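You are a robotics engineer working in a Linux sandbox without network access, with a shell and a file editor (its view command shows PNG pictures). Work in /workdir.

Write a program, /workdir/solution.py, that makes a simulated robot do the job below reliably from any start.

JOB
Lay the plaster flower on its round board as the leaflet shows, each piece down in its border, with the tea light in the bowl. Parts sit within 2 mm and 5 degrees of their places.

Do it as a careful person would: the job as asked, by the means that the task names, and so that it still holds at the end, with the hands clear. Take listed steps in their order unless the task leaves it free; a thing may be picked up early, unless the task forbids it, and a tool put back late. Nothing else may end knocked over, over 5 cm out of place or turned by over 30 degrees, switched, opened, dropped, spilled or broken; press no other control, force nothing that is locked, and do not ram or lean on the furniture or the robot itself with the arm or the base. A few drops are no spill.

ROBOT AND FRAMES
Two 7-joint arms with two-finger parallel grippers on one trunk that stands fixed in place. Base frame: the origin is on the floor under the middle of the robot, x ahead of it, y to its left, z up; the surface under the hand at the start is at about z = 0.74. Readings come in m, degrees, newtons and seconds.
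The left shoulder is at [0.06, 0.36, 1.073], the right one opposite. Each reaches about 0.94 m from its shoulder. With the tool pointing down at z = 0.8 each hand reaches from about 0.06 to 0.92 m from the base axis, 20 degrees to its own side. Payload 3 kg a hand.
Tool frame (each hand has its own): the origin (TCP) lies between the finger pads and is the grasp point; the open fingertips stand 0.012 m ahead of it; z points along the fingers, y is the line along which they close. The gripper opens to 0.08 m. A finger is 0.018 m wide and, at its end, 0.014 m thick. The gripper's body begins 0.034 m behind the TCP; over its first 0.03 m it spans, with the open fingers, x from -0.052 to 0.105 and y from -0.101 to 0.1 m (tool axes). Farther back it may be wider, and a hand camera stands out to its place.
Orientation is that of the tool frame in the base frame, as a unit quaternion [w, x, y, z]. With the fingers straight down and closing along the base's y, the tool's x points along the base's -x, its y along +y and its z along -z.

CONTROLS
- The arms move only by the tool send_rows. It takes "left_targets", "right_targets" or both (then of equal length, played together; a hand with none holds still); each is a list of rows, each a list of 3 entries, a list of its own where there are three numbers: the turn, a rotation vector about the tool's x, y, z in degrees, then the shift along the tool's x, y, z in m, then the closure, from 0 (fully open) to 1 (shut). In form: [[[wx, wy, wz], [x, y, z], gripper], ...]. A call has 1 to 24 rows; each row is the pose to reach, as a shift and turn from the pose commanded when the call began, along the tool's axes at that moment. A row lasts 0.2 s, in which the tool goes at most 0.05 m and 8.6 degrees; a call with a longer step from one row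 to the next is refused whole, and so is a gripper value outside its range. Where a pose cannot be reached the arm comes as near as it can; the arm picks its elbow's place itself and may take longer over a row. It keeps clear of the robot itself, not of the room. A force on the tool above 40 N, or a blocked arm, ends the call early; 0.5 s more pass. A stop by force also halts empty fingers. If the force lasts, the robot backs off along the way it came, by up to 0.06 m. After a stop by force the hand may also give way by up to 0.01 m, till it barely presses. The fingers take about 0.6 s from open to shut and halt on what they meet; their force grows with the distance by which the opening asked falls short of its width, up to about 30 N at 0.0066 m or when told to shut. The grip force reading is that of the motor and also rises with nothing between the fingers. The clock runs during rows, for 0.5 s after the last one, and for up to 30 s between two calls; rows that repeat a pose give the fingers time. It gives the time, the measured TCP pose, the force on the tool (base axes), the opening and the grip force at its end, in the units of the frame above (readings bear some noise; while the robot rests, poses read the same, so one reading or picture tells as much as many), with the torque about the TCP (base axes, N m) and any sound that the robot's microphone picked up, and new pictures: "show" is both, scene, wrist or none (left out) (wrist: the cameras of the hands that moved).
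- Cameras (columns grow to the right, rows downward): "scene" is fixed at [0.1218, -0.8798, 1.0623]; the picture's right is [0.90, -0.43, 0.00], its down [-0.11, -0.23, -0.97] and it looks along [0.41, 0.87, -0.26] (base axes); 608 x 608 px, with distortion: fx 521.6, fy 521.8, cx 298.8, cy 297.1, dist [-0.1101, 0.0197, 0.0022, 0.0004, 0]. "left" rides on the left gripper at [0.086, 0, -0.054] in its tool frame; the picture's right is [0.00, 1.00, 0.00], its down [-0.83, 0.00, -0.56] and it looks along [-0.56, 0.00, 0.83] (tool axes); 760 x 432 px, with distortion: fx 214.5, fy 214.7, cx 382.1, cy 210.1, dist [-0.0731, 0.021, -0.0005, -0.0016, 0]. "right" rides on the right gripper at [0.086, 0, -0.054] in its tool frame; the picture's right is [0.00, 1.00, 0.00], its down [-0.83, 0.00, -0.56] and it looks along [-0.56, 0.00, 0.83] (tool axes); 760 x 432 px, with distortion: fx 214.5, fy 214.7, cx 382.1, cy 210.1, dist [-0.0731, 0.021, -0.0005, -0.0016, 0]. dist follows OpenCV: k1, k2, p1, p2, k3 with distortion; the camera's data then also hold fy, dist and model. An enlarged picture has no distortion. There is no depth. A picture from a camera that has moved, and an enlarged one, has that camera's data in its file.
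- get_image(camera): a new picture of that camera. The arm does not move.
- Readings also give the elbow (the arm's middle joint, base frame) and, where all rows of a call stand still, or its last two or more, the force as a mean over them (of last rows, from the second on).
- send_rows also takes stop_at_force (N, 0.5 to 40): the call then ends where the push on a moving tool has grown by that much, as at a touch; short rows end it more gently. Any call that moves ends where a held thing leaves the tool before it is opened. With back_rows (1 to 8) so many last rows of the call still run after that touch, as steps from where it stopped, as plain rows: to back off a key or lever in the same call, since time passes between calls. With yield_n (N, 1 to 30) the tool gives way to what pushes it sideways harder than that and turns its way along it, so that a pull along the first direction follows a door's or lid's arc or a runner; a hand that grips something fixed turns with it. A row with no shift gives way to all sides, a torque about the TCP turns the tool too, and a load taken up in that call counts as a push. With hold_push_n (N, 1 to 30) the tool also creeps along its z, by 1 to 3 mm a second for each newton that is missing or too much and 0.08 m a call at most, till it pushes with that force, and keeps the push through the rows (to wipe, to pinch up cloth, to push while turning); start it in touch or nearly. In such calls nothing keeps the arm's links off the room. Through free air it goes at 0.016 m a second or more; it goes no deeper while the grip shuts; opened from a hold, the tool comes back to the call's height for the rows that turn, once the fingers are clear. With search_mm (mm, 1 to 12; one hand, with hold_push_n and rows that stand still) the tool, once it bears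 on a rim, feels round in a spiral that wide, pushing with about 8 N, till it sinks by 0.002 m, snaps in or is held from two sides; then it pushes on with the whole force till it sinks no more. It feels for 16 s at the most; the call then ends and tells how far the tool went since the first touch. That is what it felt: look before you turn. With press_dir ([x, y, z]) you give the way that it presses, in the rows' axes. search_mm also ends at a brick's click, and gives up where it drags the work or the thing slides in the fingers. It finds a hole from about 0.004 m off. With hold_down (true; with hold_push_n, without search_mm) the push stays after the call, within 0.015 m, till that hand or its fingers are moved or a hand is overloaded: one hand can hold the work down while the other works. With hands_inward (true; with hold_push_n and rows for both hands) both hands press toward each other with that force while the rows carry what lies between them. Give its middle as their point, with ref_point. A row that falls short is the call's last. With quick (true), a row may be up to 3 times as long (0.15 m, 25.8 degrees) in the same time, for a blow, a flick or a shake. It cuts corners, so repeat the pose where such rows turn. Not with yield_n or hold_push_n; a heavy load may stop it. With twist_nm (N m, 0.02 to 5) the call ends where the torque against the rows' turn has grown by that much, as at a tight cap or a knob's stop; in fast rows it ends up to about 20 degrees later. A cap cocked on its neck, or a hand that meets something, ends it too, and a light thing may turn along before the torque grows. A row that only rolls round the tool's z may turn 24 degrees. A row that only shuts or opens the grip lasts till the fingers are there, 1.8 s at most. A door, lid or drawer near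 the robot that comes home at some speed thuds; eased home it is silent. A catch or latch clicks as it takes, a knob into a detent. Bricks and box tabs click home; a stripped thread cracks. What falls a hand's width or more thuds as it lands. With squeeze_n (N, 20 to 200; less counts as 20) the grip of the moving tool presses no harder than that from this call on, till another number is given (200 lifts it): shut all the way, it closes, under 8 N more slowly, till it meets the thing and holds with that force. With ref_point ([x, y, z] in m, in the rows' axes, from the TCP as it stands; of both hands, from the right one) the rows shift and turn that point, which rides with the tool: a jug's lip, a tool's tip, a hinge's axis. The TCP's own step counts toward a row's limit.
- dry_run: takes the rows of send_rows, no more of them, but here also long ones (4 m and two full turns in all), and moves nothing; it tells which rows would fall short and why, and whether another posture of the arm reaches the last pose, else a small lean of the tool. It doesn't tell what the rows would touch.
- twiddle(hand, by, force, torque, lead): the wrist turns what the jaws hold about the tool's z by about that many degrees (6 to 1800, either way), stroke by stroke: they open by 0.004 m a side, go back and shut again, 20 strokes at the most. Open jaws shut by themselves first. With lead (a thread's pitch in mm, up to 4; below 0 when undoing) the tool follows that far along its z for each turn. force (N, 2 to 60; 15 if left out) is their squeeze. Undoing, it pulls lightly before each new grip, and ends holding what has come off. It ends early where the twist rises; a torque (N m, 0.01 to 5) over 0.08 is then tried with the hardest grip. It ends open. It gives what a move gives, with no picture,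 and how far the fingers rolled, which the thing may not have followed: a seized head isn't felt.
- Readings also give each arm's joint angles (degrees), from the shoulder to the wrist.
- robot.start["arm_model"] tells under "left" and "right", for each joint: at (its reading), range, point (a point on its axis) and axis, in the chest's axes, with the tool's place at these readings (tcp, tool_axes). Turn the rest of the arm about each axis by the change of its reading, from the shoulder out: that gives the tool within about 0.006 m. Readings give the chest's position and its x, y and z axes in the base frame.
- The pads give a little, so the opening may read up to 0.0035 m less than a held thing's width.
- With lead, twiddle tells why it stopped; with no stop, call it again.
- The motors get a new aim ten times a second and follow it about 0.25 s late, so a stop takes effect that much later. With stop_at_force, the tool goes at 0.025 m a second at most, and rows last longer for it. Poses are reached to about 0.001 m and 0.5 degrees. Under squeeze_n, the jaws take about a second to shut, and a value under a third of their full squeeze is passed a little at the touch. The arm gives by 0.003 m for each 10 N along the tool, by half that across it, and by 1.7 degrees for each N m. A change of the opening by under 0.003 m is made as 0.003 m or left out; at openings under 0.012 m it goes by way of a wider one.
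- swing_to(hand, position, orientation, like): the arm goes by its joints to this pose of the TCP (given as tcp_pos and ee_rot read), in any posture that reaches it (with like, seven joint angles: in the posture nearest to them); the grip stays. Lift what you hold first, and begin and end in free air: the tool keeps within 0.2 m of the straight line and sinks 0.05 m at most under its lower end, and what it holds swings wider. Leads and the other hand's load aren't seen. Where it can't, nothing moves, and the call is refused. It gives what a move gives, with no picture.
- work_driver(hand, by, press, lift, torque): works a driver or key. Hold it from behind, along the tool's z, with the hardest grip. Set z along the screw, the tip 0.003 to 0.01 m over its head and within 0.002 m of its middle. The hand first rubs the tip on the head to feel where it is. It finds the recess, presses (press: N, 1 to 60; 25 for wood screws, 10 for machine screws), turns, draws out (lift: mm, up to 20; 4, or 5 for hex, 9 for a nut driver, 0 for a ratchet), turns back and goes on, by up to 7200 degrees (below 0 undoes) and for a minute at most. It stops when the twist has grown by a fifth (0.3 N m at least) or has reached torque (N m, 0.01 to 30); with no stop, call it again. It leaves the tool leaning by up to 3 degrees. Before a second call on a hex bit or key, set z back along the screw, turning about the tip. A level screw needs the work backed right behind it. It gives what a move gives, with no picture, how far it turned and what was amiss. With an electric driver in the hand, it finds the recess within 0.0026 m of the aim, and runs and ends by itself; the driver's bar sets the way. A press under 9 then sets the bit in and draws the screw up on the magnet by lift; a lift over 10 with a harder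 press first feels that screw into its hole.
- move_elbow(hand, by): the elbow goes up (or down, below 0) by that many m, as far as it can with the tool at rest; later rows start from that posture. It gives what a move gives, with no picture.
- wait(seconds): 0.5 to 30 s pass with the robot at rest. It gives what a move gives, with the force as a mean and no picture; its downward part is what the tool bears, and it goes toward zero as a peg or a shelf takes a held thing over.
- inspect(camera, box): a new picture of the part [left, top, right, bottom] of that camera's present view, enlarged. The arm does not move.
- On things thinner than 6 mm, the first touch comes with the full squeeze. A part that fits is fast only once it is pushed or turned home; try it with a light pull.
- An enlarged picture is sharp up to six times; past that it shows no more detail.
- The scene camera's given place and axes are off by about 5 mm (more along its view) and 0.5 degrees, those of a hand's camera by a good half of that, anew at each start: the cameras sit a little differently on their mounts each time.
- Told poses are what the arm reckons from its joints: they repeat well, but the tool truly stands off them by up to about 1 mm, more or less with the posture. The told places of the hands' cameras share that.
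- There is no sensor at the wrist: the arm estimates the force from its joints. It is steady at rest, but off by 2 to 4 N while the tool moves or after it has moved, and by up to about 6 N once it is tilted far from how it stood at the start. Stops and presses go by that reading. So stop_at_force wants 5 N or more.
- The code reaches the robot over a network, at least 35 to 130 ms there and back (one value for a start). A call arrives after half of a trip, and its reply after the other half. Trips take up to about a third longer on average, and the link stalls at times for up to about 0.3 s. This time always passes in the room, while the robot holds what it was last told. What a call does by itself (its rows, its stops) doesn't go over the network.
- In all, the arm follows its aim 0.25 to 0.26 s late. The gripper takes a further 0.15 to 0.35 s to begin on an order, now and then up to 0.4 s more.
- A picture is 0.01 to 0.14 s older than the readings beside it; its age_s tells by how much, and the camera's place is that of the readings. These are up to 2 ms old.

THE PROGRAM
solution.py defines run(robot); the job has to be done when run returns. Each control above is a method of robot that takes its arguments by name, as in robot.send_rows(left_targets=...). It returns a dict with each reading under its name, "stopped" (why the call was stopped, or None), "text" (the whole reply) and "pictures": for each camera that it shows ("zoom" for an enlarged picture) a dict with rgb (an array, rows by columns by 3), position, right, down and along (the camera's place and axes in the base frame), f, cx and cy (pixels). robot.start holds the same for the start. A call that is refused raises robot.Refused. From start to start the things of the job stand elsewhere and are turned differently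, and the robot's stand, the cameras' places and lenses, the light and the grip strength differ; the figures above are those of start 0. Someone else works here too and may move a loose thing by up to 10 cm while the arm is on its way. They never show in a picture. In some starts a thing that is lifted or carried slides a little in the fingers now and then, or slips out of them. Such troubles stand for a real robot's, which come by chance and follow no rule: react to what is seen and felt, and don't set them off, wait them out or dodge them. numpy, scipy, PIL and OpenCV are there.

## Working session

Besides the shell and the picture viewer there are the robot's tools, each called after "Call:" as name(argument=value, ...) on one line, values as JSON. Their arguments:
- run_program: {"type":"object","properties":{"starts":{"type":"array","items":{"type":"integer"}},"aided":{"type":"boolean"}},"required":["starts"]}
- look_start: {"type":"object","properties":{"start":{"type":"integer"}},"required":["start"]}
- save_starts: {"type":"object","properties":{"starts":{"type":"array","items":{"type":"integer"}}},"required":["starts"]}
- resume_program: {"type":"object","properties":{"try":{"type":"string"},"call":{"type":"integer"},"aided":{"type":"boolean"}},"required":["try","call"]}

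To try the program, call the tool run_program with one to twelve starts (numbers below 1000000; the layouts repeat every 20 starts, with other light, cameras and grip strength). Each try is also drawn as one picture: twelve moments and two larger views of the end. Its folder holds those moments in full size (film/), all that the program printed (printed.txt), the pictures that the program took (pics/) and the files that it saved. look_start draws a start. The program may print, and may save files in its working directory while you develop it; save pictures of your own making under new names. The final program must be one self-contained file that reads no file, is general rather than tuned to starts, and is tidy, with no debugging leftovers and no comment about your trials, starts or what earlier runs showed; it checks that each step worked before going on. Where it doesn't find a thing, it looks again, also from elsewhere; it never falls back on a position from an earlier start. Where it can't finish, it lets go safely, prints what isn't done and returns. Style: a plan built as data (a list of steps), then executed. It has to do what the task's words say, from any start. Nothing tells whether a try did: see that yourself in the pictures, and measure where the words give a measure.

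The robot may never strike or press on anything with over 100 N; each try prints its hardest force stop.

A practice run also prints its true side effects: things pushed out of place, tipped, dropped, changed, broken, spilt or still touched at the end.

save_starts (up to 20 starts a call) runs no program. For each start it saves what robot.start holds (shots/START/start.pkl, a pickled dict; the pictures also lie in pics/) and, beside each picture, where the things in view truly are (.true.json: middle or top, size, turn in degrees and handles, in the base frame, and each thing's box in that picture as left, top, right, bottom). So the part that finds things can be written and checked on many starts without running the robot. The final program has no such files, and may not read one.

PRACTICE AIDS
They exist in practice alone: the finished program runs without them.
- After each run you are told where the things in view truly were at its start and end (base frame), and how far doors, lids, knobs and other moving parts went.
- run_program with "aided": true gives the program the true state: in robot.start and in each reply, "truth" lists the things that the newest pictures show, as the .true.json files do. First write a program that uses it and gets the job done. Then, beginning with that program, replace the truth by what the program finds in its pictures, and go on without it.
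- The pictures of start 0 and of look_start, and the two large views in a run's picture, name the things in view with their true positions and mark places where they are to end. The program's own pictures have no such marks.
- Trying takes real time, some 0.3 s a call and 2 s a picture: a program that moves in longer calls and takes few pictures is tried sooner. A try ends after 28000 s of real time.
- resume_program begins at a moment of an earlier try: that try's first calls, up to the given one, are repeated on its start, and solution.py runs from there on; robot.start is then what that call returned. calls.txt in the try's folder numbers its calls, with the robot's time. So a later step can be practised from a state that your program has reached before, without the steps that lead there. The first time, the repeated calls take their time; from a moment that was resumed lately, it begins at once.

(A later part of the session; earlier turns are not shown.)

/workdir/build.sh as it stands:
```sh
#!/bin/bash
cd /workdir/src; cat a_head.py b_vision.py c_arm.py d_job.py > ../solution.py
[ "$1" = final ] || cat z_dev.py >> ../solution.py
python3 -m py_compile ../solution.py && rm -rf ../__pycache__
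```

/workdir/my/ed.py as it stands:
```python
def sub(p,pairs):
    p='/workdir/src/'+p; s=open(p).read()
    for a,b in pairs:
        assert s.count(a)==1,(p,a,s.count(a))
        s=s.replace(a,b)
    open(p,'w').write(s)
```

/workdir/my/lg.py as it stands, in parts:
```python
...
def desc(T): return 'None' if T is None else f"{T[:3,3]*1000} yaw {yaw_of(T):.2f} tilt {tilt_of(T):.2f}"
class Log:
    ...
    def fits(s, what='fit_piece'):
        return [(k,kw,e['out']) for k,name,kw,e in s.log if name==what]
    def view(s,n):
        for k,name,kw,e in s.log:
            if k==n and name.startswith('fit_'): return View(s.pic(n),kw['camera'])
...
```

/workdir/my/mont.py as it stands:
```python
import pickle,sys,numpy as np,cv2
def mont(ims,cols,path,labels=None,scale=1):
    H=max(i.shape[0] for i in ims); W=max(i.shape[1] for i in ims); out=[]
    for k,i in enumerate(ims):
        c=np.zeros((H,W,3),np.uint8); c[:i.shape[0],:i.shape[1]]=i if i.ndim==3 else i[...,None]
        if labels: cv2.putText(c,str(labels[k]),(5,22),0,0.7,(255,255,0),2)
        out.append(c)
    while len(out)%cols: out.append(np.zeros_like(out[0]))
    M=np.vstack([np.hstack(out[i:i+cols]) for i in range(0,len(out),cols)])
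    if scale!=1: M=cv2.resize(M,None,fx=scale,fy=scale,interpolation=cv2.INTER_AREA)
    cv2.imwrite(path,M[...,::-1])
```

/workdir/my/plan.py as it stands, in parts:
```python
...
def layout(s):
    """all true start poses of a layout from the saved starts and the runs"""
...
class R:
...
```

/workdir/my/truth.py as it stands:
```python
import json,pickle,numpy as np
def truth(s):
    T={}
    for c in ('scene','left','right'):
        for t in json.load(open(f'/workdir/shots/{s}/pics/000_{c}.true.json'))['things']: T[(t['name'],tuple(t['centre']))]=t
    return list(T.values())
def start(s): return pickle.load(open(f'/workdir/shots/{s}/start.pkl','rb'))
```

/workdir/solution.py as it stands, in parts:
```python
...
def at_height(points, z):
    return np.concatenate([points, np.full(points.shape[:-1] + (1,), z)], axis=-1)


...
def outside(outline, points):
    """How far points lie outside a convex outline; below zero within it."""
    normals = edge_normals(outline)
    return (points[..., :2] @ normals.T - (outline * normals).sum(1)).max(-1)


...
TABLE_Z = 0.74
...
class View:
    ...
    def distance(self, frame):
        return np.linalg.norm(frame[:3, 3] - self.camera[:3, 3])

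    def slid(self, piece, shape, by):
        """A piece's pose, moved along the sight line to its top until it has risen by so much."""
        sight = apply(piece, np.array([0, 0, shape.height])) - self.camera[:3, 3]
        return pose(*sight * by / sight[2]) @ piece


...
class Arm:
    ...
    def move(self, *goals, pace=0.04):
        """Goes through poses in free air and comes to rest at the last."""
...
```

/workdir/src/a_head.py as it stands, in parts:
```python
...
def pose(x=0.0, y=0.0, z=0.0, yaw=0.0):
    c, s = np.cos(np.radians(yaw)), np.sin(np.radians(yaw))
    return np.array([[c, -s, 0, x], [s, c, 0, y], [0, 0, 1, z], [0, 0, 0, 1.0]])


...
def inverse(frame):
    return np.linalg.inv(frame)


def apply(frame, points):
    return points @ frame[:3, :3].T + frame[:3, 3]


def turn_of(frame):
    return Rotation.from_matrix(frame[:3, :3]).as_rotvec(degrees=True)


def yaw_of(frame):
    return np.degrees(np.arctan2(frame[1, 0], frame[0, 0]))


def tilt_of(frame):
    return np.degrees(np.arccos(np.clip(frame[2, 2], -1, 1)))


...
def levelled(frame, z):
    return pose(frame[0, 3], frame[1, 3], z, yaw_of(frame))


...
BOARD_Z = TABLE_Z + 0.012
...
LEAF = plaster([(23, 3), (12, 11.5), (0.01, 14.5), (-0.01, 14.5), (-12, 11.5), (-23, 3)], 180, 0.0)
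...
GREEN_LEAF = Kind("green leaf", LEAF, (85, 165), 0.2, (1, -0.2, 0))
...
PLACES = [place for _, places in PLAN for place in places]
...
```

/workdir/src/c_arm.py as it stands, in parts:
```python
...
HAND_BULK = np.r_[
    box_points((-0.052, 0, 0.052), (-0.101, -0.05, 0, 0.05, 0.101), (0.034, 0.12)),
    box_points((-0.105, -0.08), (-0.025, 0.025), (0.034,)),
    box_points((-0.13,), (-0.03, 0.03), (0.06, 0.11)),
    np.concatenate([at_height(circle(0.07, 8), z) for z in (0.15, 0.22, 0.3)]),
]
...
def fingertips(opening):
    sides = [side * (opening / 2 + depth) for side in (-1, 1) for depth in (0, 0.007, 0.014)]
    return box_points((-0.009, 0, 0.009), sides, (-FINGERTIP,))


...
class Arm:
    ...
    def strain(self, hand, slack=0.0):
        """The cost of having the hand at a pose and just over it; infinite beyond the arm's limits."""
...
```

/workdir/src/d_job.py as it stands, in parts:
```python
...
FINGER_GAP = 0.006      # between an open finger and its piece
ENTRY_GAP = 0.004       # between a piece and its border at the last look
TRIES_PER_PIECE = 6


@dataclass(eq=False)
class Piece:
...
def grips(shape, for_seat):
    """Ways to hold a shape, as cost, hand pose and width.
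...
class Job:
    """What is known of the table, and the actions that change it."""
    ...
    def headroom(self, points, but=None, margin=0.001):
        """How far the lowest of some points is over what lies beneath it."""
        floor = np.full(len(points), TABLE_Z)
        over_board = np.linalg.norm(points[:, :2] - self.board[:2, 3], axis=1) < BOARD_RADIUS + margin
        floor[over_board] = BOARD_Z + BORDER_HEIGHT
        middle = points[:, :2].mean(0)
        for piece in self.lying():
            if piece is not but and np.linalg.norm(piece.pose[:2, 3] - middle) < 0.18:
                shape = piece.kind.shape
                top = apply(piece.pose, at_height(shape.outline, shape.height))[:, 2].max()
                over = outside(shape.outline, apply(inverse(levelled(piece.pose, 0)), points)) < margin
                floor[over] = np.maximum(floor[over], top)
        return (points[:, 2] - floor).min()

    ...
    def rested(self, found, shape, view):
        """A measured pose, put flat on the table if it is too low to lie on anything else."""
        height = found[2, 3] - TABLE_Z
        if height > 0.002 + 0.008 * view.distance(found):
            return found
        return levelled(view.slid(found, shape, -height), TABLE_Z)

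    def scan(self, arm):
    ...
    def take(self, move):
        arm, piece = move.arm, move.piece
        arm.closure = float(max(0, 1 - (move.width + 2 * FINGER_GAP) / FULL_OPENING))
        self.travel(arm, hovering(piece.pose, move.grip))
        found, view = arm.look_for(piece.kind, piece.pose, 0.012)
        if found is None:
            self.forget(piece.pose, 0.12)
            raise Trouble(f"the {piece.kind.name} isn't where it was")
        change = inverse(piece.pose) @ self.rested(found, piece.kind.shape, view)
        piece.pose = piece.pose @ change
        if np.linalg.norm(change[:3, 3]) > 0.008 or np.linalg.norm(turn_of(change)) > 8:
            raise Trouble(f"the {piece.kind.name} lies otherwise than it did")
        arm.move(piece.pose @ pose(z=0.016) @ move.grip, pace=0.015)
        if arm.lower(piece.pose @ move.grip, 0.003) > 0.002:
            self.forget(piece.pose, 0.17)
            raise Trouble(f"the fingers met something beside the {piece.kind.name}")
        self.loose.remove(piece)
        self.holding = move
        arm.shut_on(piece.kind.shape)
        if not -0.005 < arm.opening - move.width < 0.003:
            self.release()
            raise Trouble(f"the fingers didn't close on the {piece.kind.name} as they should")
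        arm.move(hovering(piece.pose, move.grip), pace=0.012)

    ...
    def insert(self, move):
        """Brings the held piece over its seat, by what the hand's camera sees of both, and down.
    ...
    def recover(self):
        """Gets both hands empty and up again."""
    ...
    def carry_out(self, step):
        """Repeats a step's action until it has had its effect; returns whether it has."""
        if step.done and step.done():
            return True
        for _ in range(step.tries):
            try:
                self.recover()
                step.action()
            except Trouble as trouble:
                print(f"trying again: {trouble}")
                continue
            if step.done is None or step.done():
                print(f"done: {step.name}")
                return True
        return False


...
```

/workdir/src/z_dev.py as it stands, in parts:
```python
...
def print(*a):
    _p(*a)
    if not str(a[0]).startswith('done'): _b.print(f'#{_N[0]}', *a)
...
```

```bash
cd /workdir; cat src/z_dev.py; cat my/exp2.py; cat my/lg.py; cat my/ed.py; ls runs runs/011* | head -60
```

```text
# ================= development harness =================
import pickle as _pickle, time as _time, traceback as _tb
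np.set_printoptions(precision=2, suppress=True, linewidth=200)
def _d(T): return 'None' if T is None else f"{T[:3,3]*1000} yaw {yaw_of(T):.2f} tilt {tilt_of(T):.2f}"
_LOG = []; _N = [0, 0.0]
import builtins as _b
_F = open('dev.txt', 'w')
def _p(*a): _b.print(*a, file=_F, flush=True)
def print(*a):
    _p(*a)
    if not str(a[0]).startswith('done'): _b.print(f'#{_N[0]}', *a)
class _Spy:
    def __init__(s, robot): s._r = robot; s.start = robot.start; s.Refused = robot.Refused
    def __getattr__(s, name):
        def call(**kw):
            _N[0] += 1
            try: r = getattr(s._r, name)(**kw)
            except s._r.Refused as e:
                _p('   REFUSED', name, e); raise
            _N[1] = r.get('time', _N[1])
            e = {k: v for k, v in r.items() if k not in ('pictures', 'truth')}
            e['pictures'] = {c: {**{k: v for k, v in p.items() if k != 'rgb'}, 'jpg': cv2.imencode('.jpg', p['rgb'][..., ::-1], [1, 97, cv2.IMWRITE_JPEG_SAMPLING_FACTOR, cv2.IMWRITE_JPEG_SAMPLING_FACTOR_444])[1]} for c, p in r.get('pictures', {}).items()}
            _LOG.append((_N[0], name, kw, e))
            if name == 'dry_run' and ('short' in r['text'] or _N[0] < 60): _p(f'   #{_N[0]} dry:', r['text'][:230])
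            if r.get('stopped'): _p(f'   #{_N[0]} t={_N[1]} STOPPED', r['stopped'])
            for k in r:
                if 'sound' in k or 'heard' in k or 'short' in k and name != 'dry_run': _p(f'   #{_N[0]}', k, r[k])
            return r
        return call
def _wrap(cls, name, say):
    f = getattr(cls, name)
    def g(self, *a, **k):
        out = f(self, *a, **k); _p(f'   #{_N[0]} t={_N[1]} {name}:', say(self, out, *a, **k)); return out
    setattr(cls, name, g)
def _last(arm, key):
    for _, n, kw, e in reversed(_LOG):
        if arm.name + key in e: return e[arm.name + key]
_fp = fit_piece
def fit_piece(view, kind, guess, reach, least, covered):
    out = _fp(view, kind, guess, reach, least, covered); _LOG.append((_N[0], 'fit_piece', dict(camera=view.camera, kind=kind.name, guess=guess, reach=reach, least=least, hand=covered.__self__.hand, opening=covered.__self__.opening), dict(out=out))); return out
_fb = fit_board
def fit_board(view, guess):
    out = _fb(view, guess); _LOG.append((_N[0], 'fit_board', dict(camera=view.camera, guess=guess), dict(out=out))); return out
_wrap(Job, 'see_board', lambda s, o, arm: f"{_d(o[0])} n={len(o[1])}" if o else 'None')
_wrap(Job, 'find_leaflet', lambda s, o: _d(s.leaflet))
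_wrap(Job, 'scan', lambda s, o, arm: f"{arm.name} {len(s.loose)} loose, tubs {np.array(s.tubs).round(2).tolist()}")
_wrap(Arm, 'look_for', lambda s, o, kind, *a, **k: f"{kind.name} {_d(o[0])}")
_wrap(Arm, 'calibrate', lambda s, o, *a: f"{s.name} mount {s.mount[:3,3]*1000} board {_d(o)}")
_wrap(Arm, 'lower', lambda s, o, *a: f"left {o*1000:.2f} mm force {_last(s,'_ft_force')} joints {_last(s,'_joint angles')}")
_wrap(Arm, 'open_to', lambda s, o, w: f"{w*1000:.1f} -> {s.opening*1000:.1f} force {_last(s,'_gripper_force')}")
_wrap(Job, 'choose', lambda s, m, *a: f"{m.arm.name} {m.piece.kind.name} cost {m.cost:.2f} {'direct' if m.place else 'RELAY'} from {_d(m.piece.pose)} to {_d(m.target)} grip {_d(m.grip)}")
_wrap(Arm, 'shut_on', lambda s, o, w: f"-> {s.opening*1000:.1f} force {_last(s,'_gripper_force')}")
_wrap(Job, 'see_held', lambda s, o, h: f"grip {s.holding.grip[:3,3]*1000} {turn_of(pose(yaw=-yaw_of(s.holding.grip))@s.holding.grip)[:2]} yaw {yaw_of(s.holding.grip):.2f}" + (f" off {_d(inverse(s.holding.target)@s.holding.arm.hand@inverse(s.holding.grip))}"))
def _chk(s, o, arm, place, board):
    return 'CHECK ' + place.kind.name + f' {o[1]} ' + ('None' if o[0] is None else _d(inverse(s.seat(place, board)) @ o[0]))
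_wrap(Job, 'sits', _chk)
_run = run
def run(robot):
    try: _run(_Spy(robot))
    finally: _pickle.dump((_LOG, {k: v for k, v in robot.start.items() if k != 'truth'}), open('log.pkl', 'wb')); _p('cpu', _time.process_time())

_rng = None; _travel = Job.travel; _drops = [0]
def _dropping(self, arm, goal, pace=0.04):
    global _rng
    if _rng is None: _rng = np.random.default_rng(int(abs(self.arms[0].lens['f']) * 1000) + SEED)
    if self.holding and self.holding.place and arm.holds() and apart(arm.hand, goal) > 0.1 and apart(goal, self.board) < 0.15 and _rng.random() < 0.4 and _drops[0] < 8:
        _drops[0] += 1
        share = _rng.uniform(0.6, 0.97)
        _travel(self, arm, arm.between(arm.hand, goal, [share])[0], pace)
        at = inverse(self.board) @ arm.hand
        print(f'DROP {self.holding.piece.kind.name} at r={np.hypot(*at[:2,3])*1000:.0f}')
        arm.open_to(arm.opening + 0.012)
        raise Trouble('forced drop')
    _travel(self, arm, goal, pace)
Job.travel = _dropping
SEED = 0
import pickle, numpy as np, cv2, sys
sys.path.insert(0,'/workdir/my')
for f in ('a_head','b_vision','c_arm','d_job'): exec(open(f'/workdir/src/{f}.py').read())
from mont import mont
np.set_printoptions(precision=2, suppress=True, linewidth=200)
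def desc(T): return 'None' if T is None else f"{T[:3,3]*1000} yaw {yaw_of(T):.2f} tilt {tilt_of(T):.2f}"
class Log:
    def __init__(s, run):
        s.log, s.start = pickle.load(open(f'/workdir/runs/{run}/log.pkl','rb'))
    def pic(s, n):
        for k,name,kw,e in s.log:
            if k==n and e.get('pictures'):
                p=dict(list(e['pictures'].values())[0]); p['rgb']=cv2.imdecode(p['jpg'],1)[...,::-1].copy(); return p
    def fits(s, what='fit_piece'):
        return [(k,kw,e['out']) for k,name,kw,e in s.log if name==what]
    def view(s,n):
        for k,name,kw,e in s.log:
            if k==n and name.startswith('fit_'): return View(s.pic(n),kw['camera'])
    def reply(s,n):
        for k,name,kw,e in s.log:
            if k==n and not name.startswith('fit_'): return name,kw,e
KN={k.name:k for k in KINDS}
def draw(view, kind, T, rgb=None, col=(0,255,0)):
    im = (view.rgb*255).astype(np.uint8).copy() if rgb is None else rgb
    pts = apply(T, at_height(kind.shape.mark, kind.shape.height))
    px = lens_pixels(view.lens, apply(inverse(view.camera), pts))-0.5
    for x,y in px: cv2.circle(im,(int(round(x)),int(round(y))),1,col,-1)
    return im
def pads(kw):
    class A: pass
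    a=A(); a.hand=kw.get('hand',pose()); a.opening=kw.get('opening',0.08)
    return lambda pts: Arm.at_pads(a,pts)
def refit(L,k,kw): return fit_piece(View(L.pic(k),kw['camera']),KN[kw['kind']],kw['guess'],kw['reach'],kw['least'],pads(kw))
def sub(p,pairs):
    p='/workdir/src/'+p; s=open(p).read()
    for a,b in pairs:
        assert s.count(a)==1,(p,a,s.count(a))
        s=s.replace(a,b)
    open(p,'w').write(s)
runs:
002_start0
003_start0
004_start0
005_start21
005_start22
005_start23
006_start24
006_start26
006_start27
006_start29
006_start36
006_start37
007_start25
007_start28
007_start30
007_start31
007_start47
007_start57
008_start25
008_start28
008_start30
008_start57
009_start28
009_start30
009_start32
009_start33
009_start34
009_start57
010_start28
010_start30
010_start34
010_start35
010_start38
010_start39
010_start57
011_start20
011_start23
011_start25
011_start28

runs/011_start20:
calls.txt
dev.txt
film
film.png
log.pkl
pics
printed.txt
solution.py

runs/011_start23:
calls.txt
dev.txt
film
film.png
log.pkl
pics
printed.txt
solution.py
```

```bash
cd /workdir; for s in 20 23 25 28; do echo == $s; cut -c1-150 runs/011_start$s/printed.txt | head -40; done; cat my/plan2.py
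```

```text
== 20
#62 DROP lamp bowl at r=176
#63 trying again: forced drop
#137 DROP pink petal at r=96
#138 trying again: forced drop
#253 DROP green leaf at r=122
#254 trying again: forced drop
#260 trying again: no hand can get at the green leaf
#263 trying again: no hand can get at the green leaf
#266 trying again: no hand can get at the green leaf
#269 trying again: no hand can get at the green leaf
#272 trying again: no hand can get at the green leaf
#275 trying again: no hand can get at the green leaf
#278 trying again: no hand can get at the green leaf
#281 trying again: no hand can get at the green leaf
#284 trying again: no hand can get at the green leaf
#287 trying again: no hand can get at the green leaf
#290 trying again: no hand can get at the green leaf
#293 trying again: no hand can get at the green leaf
#296 trying again: no hand can get at the green leaf
#299 trying again: no hand can get at the green leaf
#302 trying again: no hand can get at the green leaf
#305 trying again: no hand can get at the green leaf
#308 trying again: no hand can get at the green leaf
#311 trying again: no hand can get at the green leaf
#314 trying again: no hand can get at the green leaf
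#317 trying again: no hand can get at the green leaf
#318 not done: lay the green leaves; lay the yellow leaves; put the tea light in the bowl
== 23
#64 DROP lamp bowl at r=98
#65 trying again: forced drop
#159 DROP orange petal at r=123
#160 trying again: forced drop
#209 trying again: the orange petal isn't where it was
#284 DROP green leaf at r=177
#285 trying again: forced drop
#313 DROP green leaf at r=17
#314 trying again: forced drop
#350 DROP yellow leaf at r=126
#351 trying again: forced drop
#365 DROP yellow leaf at r=211
#366 trying again: forced drop
#380 DROP yellow leaf at r=137
#381 trying again: forced drop
#494 trying again: the yellow leaf lies otherwise than it did
#538 trying again: the yellow leaf isn't where it was
#585 trying again: the yellow leaf isn't where it was
#632 trying again: the yellow leaf isn't where it was
#679 trying again: the yellow leaf isn't where it was
#726 trying again: the yellow leaf isn't where it was
#769 trying again: no yellow leaf is to be seen
#817 trying again: the yellow leaf isn't where it was
#864 trying again: the yellow leaf isn't where it was
#910 trying again: the yellow leaf isn't where it was
#953 trying again: no yellow leaf is to be seen
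#1000 trying again: the yellow leaf isn't where it was
#1047 trying again: the yellow leaf isn't where it was
#1094 trying again: the yellow leaf isn't where it was
#1141 trying again: the yellow leaf isn't where it was
#1187 trying again: the yellow leaf isn't where it was
#1233 trying again: the yellow leaf isn't where it was
#1278 trying again: the yellow leaf isn't where it was
#1279 not done: lay the yellow leaves; put the tea light in the bowl
== 25
#60 DROP lamp bowl at r=117
#61 trying again: forced drop
#137 DROP pink petal at r=135
#138 trying again: forced drop
#179 trying again: no pink petal is to be seen
#218 trying again: no pink petal is to be seen
#257 trying again: no pink petal is to be seen
#296 trying again: no pink petal is to be seen
#333 trying again: no pink petal is to be seen
#372 trying again: no pink petal is to be seen
#411 trying again: no pink petal is to be seen
#450 trying again: no pink petal is to be seen
#489 trying again: no pink petal is to be seen
#528 trying again: no pink petal is to be seen
#566 trying again: no pink petal is to be seen
#605 trying again: no pink petal is to be seen
#644 trying again: no pink petal is to be seen
#683 trying again: no pink petal is to be seen
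#721 trying again: no pink petal is to be seen
#759 trying again: no pink petal is to be seen
#798 trying again: no pink petal is to be seen
#837 trying again: no pink petal is to be seen
#876 trying again: no pink petal is to be seen
#878 not done: lay the pink petals; lay the orange petals; lay the green leaves; lay the yellow leaves; put the tea light in the bowl
== 28
#59 DROP lamp bowl at r=145
#60 trying again: forced drop
#134 DROP pink petal at r=118
#135 trying again: forced drop
#270 DROP green leaf at r=77
#271 trying again: forced drop
#277 trying again: no hand can get at the green leaf
#280 trying again: no hand can get at the green leaf
#283 trying again: no hand can get at the green leaf
#286 trying again: no hand can get at the green leaf
#289 trying again: no hand can get at the green leaf
#292 trying again: no hand can get at the green leaf
#295 trying again: no hand can get at the green leaf
#298 trying again: no hand can get at the green leaf
#301 trying again: no hand can get at the green leaf
#304 trying again: no hand can get at the green leaf
#307 trying again: no hand can get at the green leaf
#310 trying again: no hand can get at the green leaf
#313 trying again: no hand can get at the green leaf
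#316 trying again: no hand can get at the green leaf
#319 trying again: no hand can get at the green leaf
#322 trying again: no hand can get at the green leaf
#325 trying again: no hand can get at the green leaf
#328 trying again: no hand can get at the green leaf
#331 trying again: no hand can get at the green leaf
#332 not done: lay the green leaves; lay the yellow leaves; put the tea light in the bowl
import sys; sys.path.insert(0,'/workdir/my')
from plan import *
rng=np.random.default_rng(1)
def sim2(s):
    r=R(); r.start=start(s); J=Job(r); J.loose,J.board,J.leaflet=layout(s)
    J.known_table=[p.pose[:2,3] for p in J.loose]; J.tubs=[]
    for a in J.arms: a.hand=a.rest; a.can_follow=lambda g:True
    J.make_room_for=lambda a:None; J.forget=lambda *a:None
    n=bad=hi=0
    for name,places in PLAN:
        for _ in range(8):
            op=[p for p in places if p not in J.laid]; pcs=[p for p in J.loose if p.kind is places[0].kind]
            if not op or not pcs: break
            m=J.choose(pcs,op); keep=m.piece.pose
            for k in range(3):
                a=rng.uniform(0,360); d=rng.uniform(0.05,0.1); P=pose(*circle(d,1,a)[0])@keep@pose(yaw=rng.uniform(-20,20))
                if apart(P,J.board)<0.148+0.035 or J.off_leaflet(P[:3,3][None])[0]<0.04 or any(apart(P,q.pose)<0.06 for q in J.loose if q is not m.piece): continue
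                m.piece.pose=P; n+=1
                try:
                    mm=J.choose([m.piece],op)
                    if mm.cost>7: hi+=1; print('   high',s,m.piece.kind.name,desc(P),f'{mm.cost:.1f}',mm.arm.name,'direct' if mm.place else 'relay',f'lean {tilt_of(mm.grip):.0f}')
                except Trouble: bad+=1; print('   FAIL',s,m.piece.kind.name,desc(P),'leaflet gap %.3f'%J.off_leaflet(P[:3,3][None])[0],'radii',[round(a.polar(P)[0],2) for a in J.arms])
            m.piece.pose=keep
            if m.place: J.loose.remove(m.piece); J.laid[m.place]=inverse(J.board)@m.target
            else: m.piece.pose=m.target
    print(s,n,bad,hi,flush=True)
for s in map(int,sys.argv[1:]): sim2(s)
```

```bash
cd /workdir; for s in 20 28; do echo == $s; grep -n "green leaf" runs/011_start$s/dev.txt | tail -3 | cut -c1-200; grep -n see_board runs/011_start$s/dev.txt | tail -1; done; echo; grep -n "yellow leaf" runs/011_start23/dev.txt | tail -12 | cut -c1-220; ls runs/011_start20/film; ls my
```

```text
== 20
246:trying again: no hand can get at the green leaf
247:   #317 t=499.1 look_for: green leaf [ 499.51 -118.5   756.69] yaw 69.69 tilt 22.40
249:trying again: no hand can get at the green leaf
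178:   #244 t=354.8 see_board: [540.82 -16.43 752.06] yaw 117.31 tilt 0.04 n=19
== 28
258:trying again: no hand can get at the green leaf
259:   #331 t=542.5 look_for: green leaf [ 574.55 -118.48  761.5 ] yaw 16.75 tilt 23.70
261:trying again: no hand can get at the green leaf
193:   #260 t=381.0 see_board: [524.92 -50.51 751.9 ] yaw 119.81 tilt 0.12 n=29

801:   #1244 t=1885.4 look_for: yellow leaf None
802:   #1245 t=1885.4 look_for: yellow leaf None
806:   #1254 t=1903.1 look_for: yellow leaf None
808:   #1257 t=1906.5 look_for: yellow leaf None
809:   #1258 t=1906.5 look_for: yellow leaf None
812:   #1264 t=1918.4 look_for: yellow leaf None
813:   #1265 t=1918.4 look_for: yellow leaf [687.55 177.68 744.4 ] yaw -65.59 tilt 33.78
815:   #1269 t=1927.4 look_for: yellow leaf None
817:   #1272 t=1930.2 look_for: yellow leaf None
820:   #1276 t=1939.5 choose: left yellow leaf cost 3.64 RELAY from [690.41 178.59 740.  ] yaw -65.59 tilt 0.00 to [368.42 189.21 740.  ] yaw -125.69 tilt 0.00 grip [ 0.   0.  19.1] yaw 90.00 tilt 0.00
821:   #1278 t=1943.9 look_for: yellow leaf None
822:trying again: the yellow leaf isn't where it was
00_0s.png
01_28s.png
02_60s.png
03_84s.png
04_106s.png
05_132s.png
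06_169s.png
07_213s.png
08_273s.png
09_340s.png
10_425s.png
11_508s.png
a.png
b.png
ba.pkl
ba.py
ba2.py
c.png
col.py
d.png
dbg.py
ed.py
exp1.py
exp2.py
explib.py
g2.py
g3.py
geo.py
lg.py
m.png
m_scene0.png
m_scene1.png
mont.py
montage.py
o1.txt
o2.txt
obs.pkl
plan.py
plan2.py
r.py
t1.py
t10.py
t11.py
t12.py
t2.py
t3.py
t4.py
t5.py
t6.py
t7.py
t8.py
t9.py
truth.py
tv.py
why.py
```

```bash
cd /workdir; cat my/plan.py; cat > my/wedge.py <<'E'
import sys; sys.path.insert(0,'/workdir/my')
from plan import *
import lg
def case(run,s):
    L=lg.Log(run); r=R(); r.start=L.start; J=Job(r)
    J.board=levelled([o for k,kw,o in L.fits('fit_board') if o][-1][0],BOARD_Z)
    _,_,J.leaflet=layout(s%20)
    for p in PLACES[:7]: J.laid[p]=p.seat
    P=[o for k,kw,o in L.fits() if o is not None and kw['kind']=='green leaf'][-1]
    print(desc(inverse(J.board)@P), turn_of(pose(yaw=-yaw_of(P))@P))
    return J,P
if __name__=='__main__':
  for run,s in (('011_start20',20),('011_start28',28)):
    J,P=case(run,s)
    top=P@pose(z=LEAF.height); up=levelled(top,top[2,3]-LEAF.height)
    for nm,Q in (('tilted',P),('level',up)):
        pc=Piece(GREEN_LEAF,Q); J.loose=[pc]
        for arm in J.arms[1:]:
            ok=[]
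            for c,g,w in grips(LEAF,False):
                h=Q@g
                ok.append((round(yaw_of(g)),round(tilt_of(g)),round(g[2,3]*1000),arm.strain(h)<9,round(1000*J.headroom(apply(h,HAND_BULK),pc,0.03),1),round(1000*J.headroom(apply(h,fingertips(w+FINGER_GAP)),pc),1)))
            print(nm,arm.name,[o for o in ok if o[1]==0])
E
python3 my/wedge.py
```

```text
import sys,time,re,glob; sys.path.insert(0,'/workdir/my')
from lg import *
from truth import truth,start
def layout(s):
    """all true start poses of a layout from the saved starts and the runs"""
    T=truth(s); out=[]
    for t in T:
        n=t['name'].replace('plaster ','')
        if n in KN:
            P=pose(*t['centre'][:2],TABLE_Z,t['yaw'])
            if 'petal' in n: P=P@pose(x=0.0052)
            out.append(Piece(KN[n],P))
    b=[t for t in T if t['name']=='flower board'][0]; l=[t for t in T if t['name']=='leaflet']
    board=pose(*b['centre'][:2],BOARD_Z,b['yaw']+90)
    leaf=pose(*l[0]['centre'][:2],TABLE_Z,l[0]['yaw']+90)@pose(x=-0.0965) if l else {7:pose(0.887,-0.111,0.74,0),3:pose(0.75,0.07,0.74,0)}[s]
    return out,board,leaf
class R:
    Refused=ValueError
def sim(s,verbose=False):
    r=R(); r.start=start(s); J=Job(r); J.loose,J.board,J.leaflet=layout(s)
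    J.known_table=[p.pose[:2,3] for p in J.loose]; J.tubs=[J.board[:2,3]+[0.4,0.55]]
    for a in J.arms: a.hand=a.rest; a.can_follow=lambda g:True
    J.make_room_for=lambda a:None
    txt=[]; n=len(J.loose); t0=time.time()
    for name,places in PLAN:
        for _ in range(8):
            op=[p for p in places if p not in J.laid]; pcs=[p for p in J.loose if p.kind is places[0].kind]
            if not op or not pcs: break
            try: m=J.choose(pcs,op)
            except Trouble as t: txt.append('FAIL '+str(t)); break
            lean=turn_of(pose(yaw=-yaw_of(m.grip))@m.grip)[1]
            if m.cost>1.5 or not m.place or abs(lean)>1:
                txt.append(f"{m.arm.name[0]}:{m.piece.kind.name.split()[0]}{'' if m.place else '-RELAY'} c{m.cost:.1f} lean{lean:.0f} w{m.width*1000:.0f} lw{J.leeway(m.target@m.grip)*1000:.0f}")
            m.arm.hand=hovering(m.target,m.grip)
            for a in J.arms:
                if a is not m.arm: a.hand=a.rest
            if m.place: J.loose.remove(m.piece); J.laid[m.place]=inverse(J.board)@m.target
            else: m.piece.pose=m.target
    print(s,n,f'{time.time()-t0:.0f}s',' | '.join(txt),flush=True)
if __name__=='__main__':
    for s in (map(int,sys.argv[1:]) if len(sys.argv)>1 else range(20)): sim(s)
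[-71.74  83.53   4.69] yaw -47.61 tilt 22.40 [22.4  -0.08  0.02]
tilted right [(0, 0, 19, True, np.float64(9.3), np.float64(-6.8)), (0, 0, 24, True, np.float64(13.9), np.float64(-2.1)), (90, 0, 19, True, np.float64(7.7), np.float64(-10.2)), (90, 0, 24, True, np.float64(12.4), np.float64(-5.6)), (180, 0, 19, False, np.float64(9.3), np.float64(-6.8)), (180, 0, 24, False, np.float64(13.9), np.float64(-2.1)), (-90, 0, 19, True, np.float64(15.9), np.float64(-10.2)), (-90, 0, 24, True, np.float64(20.6), np.float64(-5.6))]
level right [(0, 0, 19, True, np.float64(38.3), np.float64(4.4)), (0, 0, 24, True, np.float64(43.3), np.float64(9.4)), (90, 0, 19, True, np.float64(34.4), np.float64(-7.7)), (90, 0, 24, True, np.float64(39.4), np.float64(-2.7)), (180, 0, 19, False, np.float64(34.4), np.float64(4.4)), (180, 0, 24, False, np.float64(39.4), np.float64(9.4)), (-90, 0, 19, True, np.float64(34.4), np.float64(-7.7)), (-90, 0, 24, True, np.float64(39.4), np.float64(-2.7))]
[-83.64  -9.27   9.5 ] yaw -103.07 tilt 23.70 [-14.89 -18.45  -2.43]
tilted right [(0, 0, 19, True, np.float64(-5.2), np.float64(-9.8)), (0, 0, 24, True, np.float64(-0.7), np.float64(-2.4)), (90, 0, 19, True, np.float64(-4.9), np.float64(-17.0)), (90, 0, 24, True, np.float64(-0.3), np.float64(-12.5)), (180, 0, 19, np.True_, np.float64(-5.2), np.float64(-9.8)), (180, 0, 24, np.True_, np.float64(-0.7), np.float64(-2.4)), (-90, 0, 19, np.True_, np.float64(-4.9), np.float64(-17.0)), (-90, 0, 24, np.True_, np.float64(-0.3), np.float64(-12.5))]
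level right [(0, 0, 19, True, np.float64(39.1), np.float64(-3.0)), (0, 0, 24, True, np.float64(44.1), np.float64(2.0)), (90, 0, 19, True, np.float64(39.1), np.float64(-3.0)), (90, 0, 24, True, np.float64(44.1), np.float64(2.0)), (180, 0, 19, np.True_, np.float64(39.1), np.float64(-3.0)), (180, 0, 24, np.True_, np.float64(44.1), np.float64(2.0)), (-90, 0, 19, np.True_, np.float64(39.1), np.float64(-3.0)), (-90, 0, 24, np.True_, np.float64(44.1), np.float64(2.0))]
```

```bash
cd /workdir; cat > /tmp/e.py <<'E'
import sys; sys.path.insert(0,'/workdir/my')
from ed import sub
sub('d_job.py',[
('''        """A measured pose, put flat on the table if it is too low to lie on anything else."""
        height = found[2, 3] - TABLE_Z
        if height > 0.002 + 0.008 * view.distance(found):
            return found
        return levelled(view.slid(found, shape, -height), TABLE_Z)
''','''        """A measured pose made level, and put on the table if it is too low to lie on anything else.

        The hand thus comes from straight above even for a piece that leans on a border.
        """
        top = found @ pose(z=shape.height)
        level = levelled(top, top[2, 3] - shape.height)
        height = level[2, 3] - TABLE_Z
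        if height > 0.002 + 0.008 * view.distance(found):
            return level
        return view.slid(level, shape, -height)
'''),
('''                top = apply(piece.pose, at_height(shape.outline, shape.height))[:, 2].max()
                over = outside(shape.outline, apply(inverse(levelled(piece.pose, 0)), points)) < margin
                floor[over] = np.maximum(floor[over], top)
''','''                over = outside(shape.outline, apply(inverse(piece.pose), points)) < margin
                floor[over] = np.maximum(floor[over], piece.pose[2, 3] + shape.height)
'''),
('''        if not -0.005 < arm.opening - move.width < 0.003:''','''        if not -0.005 < arm.opening - move.width < 0.007:'''),
('''TRIES_PER_PIECE = 6
''','''TRIES_PER_PIECE = 6
MOST_REPEATS = 7        # of one and the same trouble within a step
'''),
('''        for _ in range(step.tries):
            try:
                self.recover()
                step.action()
            except Trouble as trouble:
                print(f"trying again: {trouble}")
                continue
''','''        troubles = Counter()
        for _ in range(step.tries):
            try:
                self.recover()
                step.action()
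            except Trouble as trouble:
                print(f"trouble: {trouble}")
                troubles[str(trouble)] += 1
                if troubles[str(trouble)] == MOST_REPEATS:
                    break
                continue
'''),
])
E
python3 /tmp/e.py && ./build.sh && sed -i 's/^SEED = .*/SEED = 0/' my/exp2.py && cat my/exp2.py >> solution.py && python3 -m py_compile solution.py && rm -rf __pycache__ && echo built
```

```text
built
```

Call:
run_program(starts=[20,28,22,26])

```text
start 20: the program ran to its end; ended at 645 s after 420 calls; force stops 0; side effects: none; picture: runs/012_start20/film.png
truly, at the start (base frame, m): flower board middle [0.541, -0.016, 0.749], turned -93.0 degrees; pink plaster petal middle [0.469, 0.254, 0.749], turned -9.0 degrees; orange plaster petal middle [0.689, -0.3, 0.749], turned 77.0 degrees; pink plaster petal middle [0.582, 0.348, 0.749], turned 80.0 degrees; orange plaster petal middle [0.424, -0.293, 0.749], turned -168.0 degrees; pink plaster petal middle [0.671, 0.23, 0.749], turned 142.0 degrees; orange plaster petal middle [0.392, -0.387, 0.749], turned 83.0 degrees; green plaster leaf middle [0.349, -0.17, 0.749], turned 109.0 degrees; yellow plaster leaf middle [0.347, 0.206, 0.749], turned 80.0 degrees; green plaster leaf middle [0.484, -0.377, 0.749], turned -82.0 degrees; yellow plaster leaf middle [0.591, 0.219, 0.749], turned 29.0 degrees; green plaster leaf middle [0.66, -0.385, 0.749], turned 17.0 degrees; yellow plaster leaf middle [0.445, 0.348, 0.749], turned -166.0 degrees; lamp bowl middle [0.713, 0.443, 0.751], turned 150.0 degrees; tea light middle [0.58, -0.29, 0.749], turned 2.0 degrees; leaflet middle [0.845, 0.037, 0.873], turned -93.0 degrees
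truly, at the end (base frame, m): flower board middle [0.54, -0.017, 0.749], turned -93.0 degrees; pink plaster petal middle [0.538, -0.088, 0.761], turned -93.0 degrees; orange plaster petal middle [0.6, -0.054, 0.761], turned -32.0 degrees; pink plaster petal middle [0.604, 0.016, 0.761], turned 27.0 degrees; orange plaster petal middle [0.478, -0.049, 0.761], turned -153.0 degrees; pink plaster petal middle [0.481, 0.022, 0.761], turned 147.0 degrees; orange plaster petal middle [0.543, 0.054, 0.761], turned 87.0 degrees; green plaster leaf middle [0.592, -0.114, 0.761], turned 117.0 degrees; yellow plaster leaf middle [0.465, -0.002, 0.771], turned 116.0 degrees; green plaster leaf middle [0.43, -0.012, 0.761], turned -5.0 degrees; yellow plaster leaf middle [0.591, 0.219, 0.749], turned 29.0 degrees; green plaster leaf middle [0.6, 0.076, 0.761], turned 57.0 degrees; yellow plaster leaf middle [0.445, 0.348, 0.749], turned -166.0 degrees; lamp bowl middle [0.541, -0.016, 0.763], turned 92.0 degrees; tea light middle [0.58, -0.29, 0.749], turned 2.0 degrees
#63 DROP lamp bowl at r=177
#64 trouble: forced drop
#141 DROP pink petal at r=96
#142 trouble: forced drop
#280 DROP green leaf at r=150
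#281 trouble: forced drop
#295 DROP green leaf at r=108
#296 trouble: forced drop
#346 DROP yellow leaf at r=82
#347 trouble: forced drop
#371 trouble: the fingers didn't close on the yellow leaf as they should
#372 trouble: the right arm fell short
#379 trouble: the yellow leaf lies otherwise than it did
#383 trouble: the yellow leaf isn't where it was
#389 trouble: the yellow leaf isn't where it was
#395 trouble: the yellow leaf isn't where it was
#401 trouble: the yellow leaf isn't where it was
#407 trouble: the yellow leaf isn't where it was
#413 trouble: the yellow leaf isn't where it was
#419 trouble: the yellow leaf isn't where it was
#420 not done: lay the yellow leaves; put the tea light in the bowl

start 28: the program ran to its end; ended at 878 s after 545 calls; force stops 0; side effects: none; picture: runs/012_start28/film.png
truly, at the start (base frame, m): flower board middle [0.525, -0.05, 0.749], turned -90.0 degrees; pink plaster petal middle [0.425, 0.145, 0.749], turned 23.0 degrees; orange plaster petal middle [0.616, -0.308, 0.749], turned 35.0 degrees; pink plaster petal middle [0.371, 0.354, 0.749], turned 9.0 degrees; orange plaster petal middle [0.395, -0.309, 0.749], turned -31.0 degrees; pink plaster petal middle [0.516, 0.158, 0.749], turned -34.0 degrees; orange plaster petal middle [0.397, -0.235, 0.749], turned -170.0 degrees; green plaster leaf middle [0.54, -0.277, 0.749], turned 178.0 degrees; yellow plaster leaf middle [0.502, 0.415, 0.749], turned -115.0 degrees; green plaster leaf middle [0.399, -0.383, 0.749], turned -30.0 degrees; yellow plaster leaf middle [0.582, 0.243, 0.749], turned 123.0 degrees; green plaster leaf middle [0.508, -0.5, 0.749], turned -132.0 degrees; yellow plaster leaf middle [0.515, 0.333, 0.749],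 turned -15.0 degrees; lamp bowl middle [0.602, 0.323, 0.751], turned 114.0 degrees; tea light middle [0.723, -0.419, 0.749], turned 159.0 degrees; leaflet middle [0.818, 0.015, 0.873], turned -95.0 degrees
truly, at the end (base frame, m): flower board middle [0.525, -0.05, 0.749], turned -90.0 degrees; pink plaster petal middle [0.464, -0.014, 0.761], turned 150.0 degrees; orange plaster petal middle [0.526, 0.021, 0.761], turned 90.0 degrees; pink plaster petal middle [0.586, -0.015, 0.761], turned 30.0 degrees; orange plaster petal middle [0.586, -0.085, 0.761], turned -28.0 degrees; pink plaster petal middle [0.525, -0.12, 0.761], turned -90.0 degrees; orange plaster petal middle [0.464, -0.086, 0.761], turned -149.0 degrees; green plaster leaf middle [0.592, -0.118, 0.769], turned 156.0 degrees; yellow plaster leaf middle [0.502, 0.415, 0.749], turned -115.0 degrees; green plaster leaf middle [0.414, -0.05, 0.761], turned 0.0 degrees; yellow plaster leaf middle [0.582, 0.243, 0.749], turned 123.0 degrees; green plaster leaf middle [0.58, -0.146, 0.761], turned -58.0 degrees; yellow plaster leaf middle [0.515, 0.333, 0.749], turned -15.0 degrees; lamp bowl middle [0.526, -0.05, 0.763], turned 51.0 degrees; tea light middle [0.723, -0.419, 0.749], turned 159.0 degrees
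#64 DROP lamp bowl at r=145
#65 trouble: forced drop
#139 DROP pink petal at r=117
#140 trouble: forced drop
#275 DROP green leaf at r=77
#276 trouble: forced drop
#292 trouble: the green leaf isn't where it was
#327 trouble: no green leaf is to be seen
#363 trouble: no green leaf is to be seen
#399 trouble: no green leaf is to be seen
#435 trouble: no green leaf is to be seen
#471 trouble: no green leaf is to be seen
#507 trouble: no green leaf is to be seen
#543 trouble: no green leaf is to be seen
#545 not done: lay the green leaves; lay the yellow leaves; put the tea light in the bowl

start 22: the program ran to its end; ended at 278 s after 174 calls; force stops 0; side effects: none; picture: runs/012_start22/film.png
truly, at the start (base frame, m): flower board middle [0.421, 0.04, 0.749], turned 84.0 degrees; pink plaster petal middle [0.29, 0.439, 0.749], turned -128.0 degrees; orange plaster petal middle [0.641, -0.288, 0.749], turned -153.0 degrees; pink plaster petal middle [0.239, 0.268, 0.749], turned -82.0 degrees; orange plaster petal middle [0.326, -0.293, 0.749], turned -151.0 degrees; pink plaster petal middle [0.475, 0.347, 0.749], turned 133.0 degrees; orange plaster petal middle [0.368, -0.371, 0.749], turned -163.0 degrees; green plaster leaf middle [0.416, -0.218, 0.749], turned 32.0 degrees; yellow plaster leaf middle [0.347, 0.288, 0.749], turned -57.0 degrees; green plaster leaf middle [0.491, -0.268, 0.749], turned -60.0 degrees; yellow plaster leaf middle [0.473, 0.246, 0.749], turned -29.0 degrees; green plaster leaf middle [0.507, -0.172, 0.749], turned 10.0 degrees; yellow plaster leaf middle [0.6, 0.36, 0.749], turned 115.0 degrees; lamp bowl middle [0.44, 0.46, 0.751], turned 28.0 degrees; tea light middle [0.582, -0.385, 0.749],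 turned 86.0 degrees; leaflet middle [0.731, 0.012, 0.873], turned -89.0 degrees
truly, at the end (base frame, m): flower board middle [0.421, 0.04, 0.749], turned 84.0 degrees; pink plaster petal middle [0.29, 0.439, 0.749], turned -128.0 degrees; orange plaster petal middle [0.641, -0.288, 0.749], turned -153.0 degrees; pink plaster petal middle [0.402, 0.102, 0.77], turned -70.0 degrees; orange plaster petal middle [0.326, -0.293, 0.749], turned -151.0 degrees; pink plaster petal middle [0.429, 0.111, 0.761], turned 84.0 degrees; orange plaster petal middle [0.368, -0.371, 0.749], turned -163.0 degrees; green plaster leaf middle [0.416, -0.218, 0.749], turned 32.0 degrees; yellow plaster leaf middle [0.347, 0.288, 0.749], turned -57.0 degrees; green plaster leaf middle [0.491, -0.268, 0.749], turned -60.0 degrees; yellow plaster leaf middle [0.473, 0.246, 0.749], turned -29.0 degrees; green plaster leaf middle [0.507, -0.172, 0.749], turned 10.0 degrees; yellow plaster leaf middle [0.6, 0.36, 0.749], turned 115.0 degrees; lamp bowl middle [0.421, 0.04, 0.763], turned -43.0 degrees; tea light middle [0.582, -0.385, 0.749], turned 86.0 degrees
#62 DROP lamp bowl at r=167
#63 trouble: forced drop
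#79 trouble: the lamp bowl doesn't show between the fingers
#93 trouble: the lamp bowl isn't where it was
#147 DROP pink petal at r=53
#148 trouble: forced drop
#154 trouble: no hand can get at the pink petal
#157 trouble: no hand can get at the pink petal
#160 trouble: no hand can get at the pink petal
#163 trouble: no hand can get at the pink petal
#166 trouble: no hand can get at the pink petal
#169 trouble: no hand can get at the pink petal
#172 trouble: no hand can get at the pink petal
#174 not done: lay the pink petals; lay the orange petals; lay the green leaves; lay the yellow leaves; put the tea light in the bowl

start 26: the program ran to its end; ended at 951 s after 594 calls; force stops 0; side effects: none; picture: runs/012_start26/film.png
truly, at the start (base frame, m): flower board middle [0.457, -0.106, 0.749], turned -92.0 degrees; pink plaster petal middle [0.364, 0.144, 0.749], turned -64.0 degrees; orange plaster petal middle [0.493, -0.326, 0.749], turned -150.0 degrees; pink plaster petal middle [0.613, 0.142, 0.749], turned 92.0 degrees; orange plaster petal middle [0.401, -0.366, 0.749], turned -1.0 degrees; pink plaster petal middle [0.445, 0.16, 0.749], turned 93.0 degrees; orange plaster petal middle [0.492, -0.504, 0.749], turned -86.0 degrees; green plaster leaf middle [0.681, -0.372, 0.749], turned -168.0 degrees; yellow plaster leaf middle [0.532, 0.18, 0.749], turned 22.0 degrees; green plaster leaf middle [0.321, -0.407, 0.749], turned -43.0 degrees; yellow plaster leaf middle [0.487, 0.265, 0.749], turned -107.0 degrees; green plaster leaf middle [0.578, -0.329, 0.749], turned 89.0 degrees; yellow plaster leaf middle [0.668, 0.236, 0.749], turned 54.0 degrees; lamp bowl middle [0.388, 0.378, 0.751], turned -86.0 degrees; tea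 light middle [0.6, -0.451, 0.749], turned -2.0 degrees; leaflet middle [0.777, -0.111, 0.873], turned -82.0 degrees
truly, at the end (base frame, m): flower board middle [0.457, -0.106, 0.749], turned -92.0 degrees; pink plaster petal middle [0.455, -0.177, 0.761], turned -92.0 degrees; orange plaster petal middle [0.395, -0.14, 0.761], turned -152.0 degrees; pink plaster petal middle [0.397, -0.069, 0.761], turned 148.0 degrees; orange plaster petal middle [0.46, -0.036, 0.761], turned 88.0 degrees; pink plaster petal middle [0.52, -0.072, 0.761], turned 28.0 degrees; orange plaster petal middle [0.517, -0.143, 0.761], turned -32.0 degrees; green plaster leaf middle [0.614, -0.108, 0.755], turned -72.0 degrees; yellow plaster leaf middle [0.532, 0.18, 0.749], turned 22.0 degrees; green plaster leaf middle [0.348, -0.103, 0.761], turned -2.0 degrees; yellow plaster leaf middle [0.487, 0.265, 0.749], turned -107.0 degrees; green plaster leaf middle [0.509, -0.204, 0.761], turned 118.0 degrees; yellow plaster leaf middle [0.668, 0.236, 0.749], turned 54.0 degrees; lamp bowl middle [0.457, -0.105, 0.763], turned -143.0 degrees; tea light middle [0.6, -0.451, 0.749], turned -2.0 degrees
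#61 DROP lamp bowl at r=210
#62 trouble: forced drop
#141 trouble: the right arm was stopped: stopped in row 6 (right hand): the held thing left the tool; the commanded pose is now the measured one
#259 DROP green leaf at r=154
#260 trouble: forced drop
#274 DROP green leaf at r=112
#275 trouble: forced drop
#370 trouble: no green leaf is to be seen
#407 trouble: no green leaf is to be seen
#444 trouble: no green leaf is to be seen
#481 trouble: no green leaf is to be seen
#518 trouble: no green leaf is to be seen
#555 trouble: no green leaf is to be seen
#592 trouble: no green leaf is to be seen
#594 not done: lay the green leaves; lay the yellow leaves; put the tea light in the bowl
```

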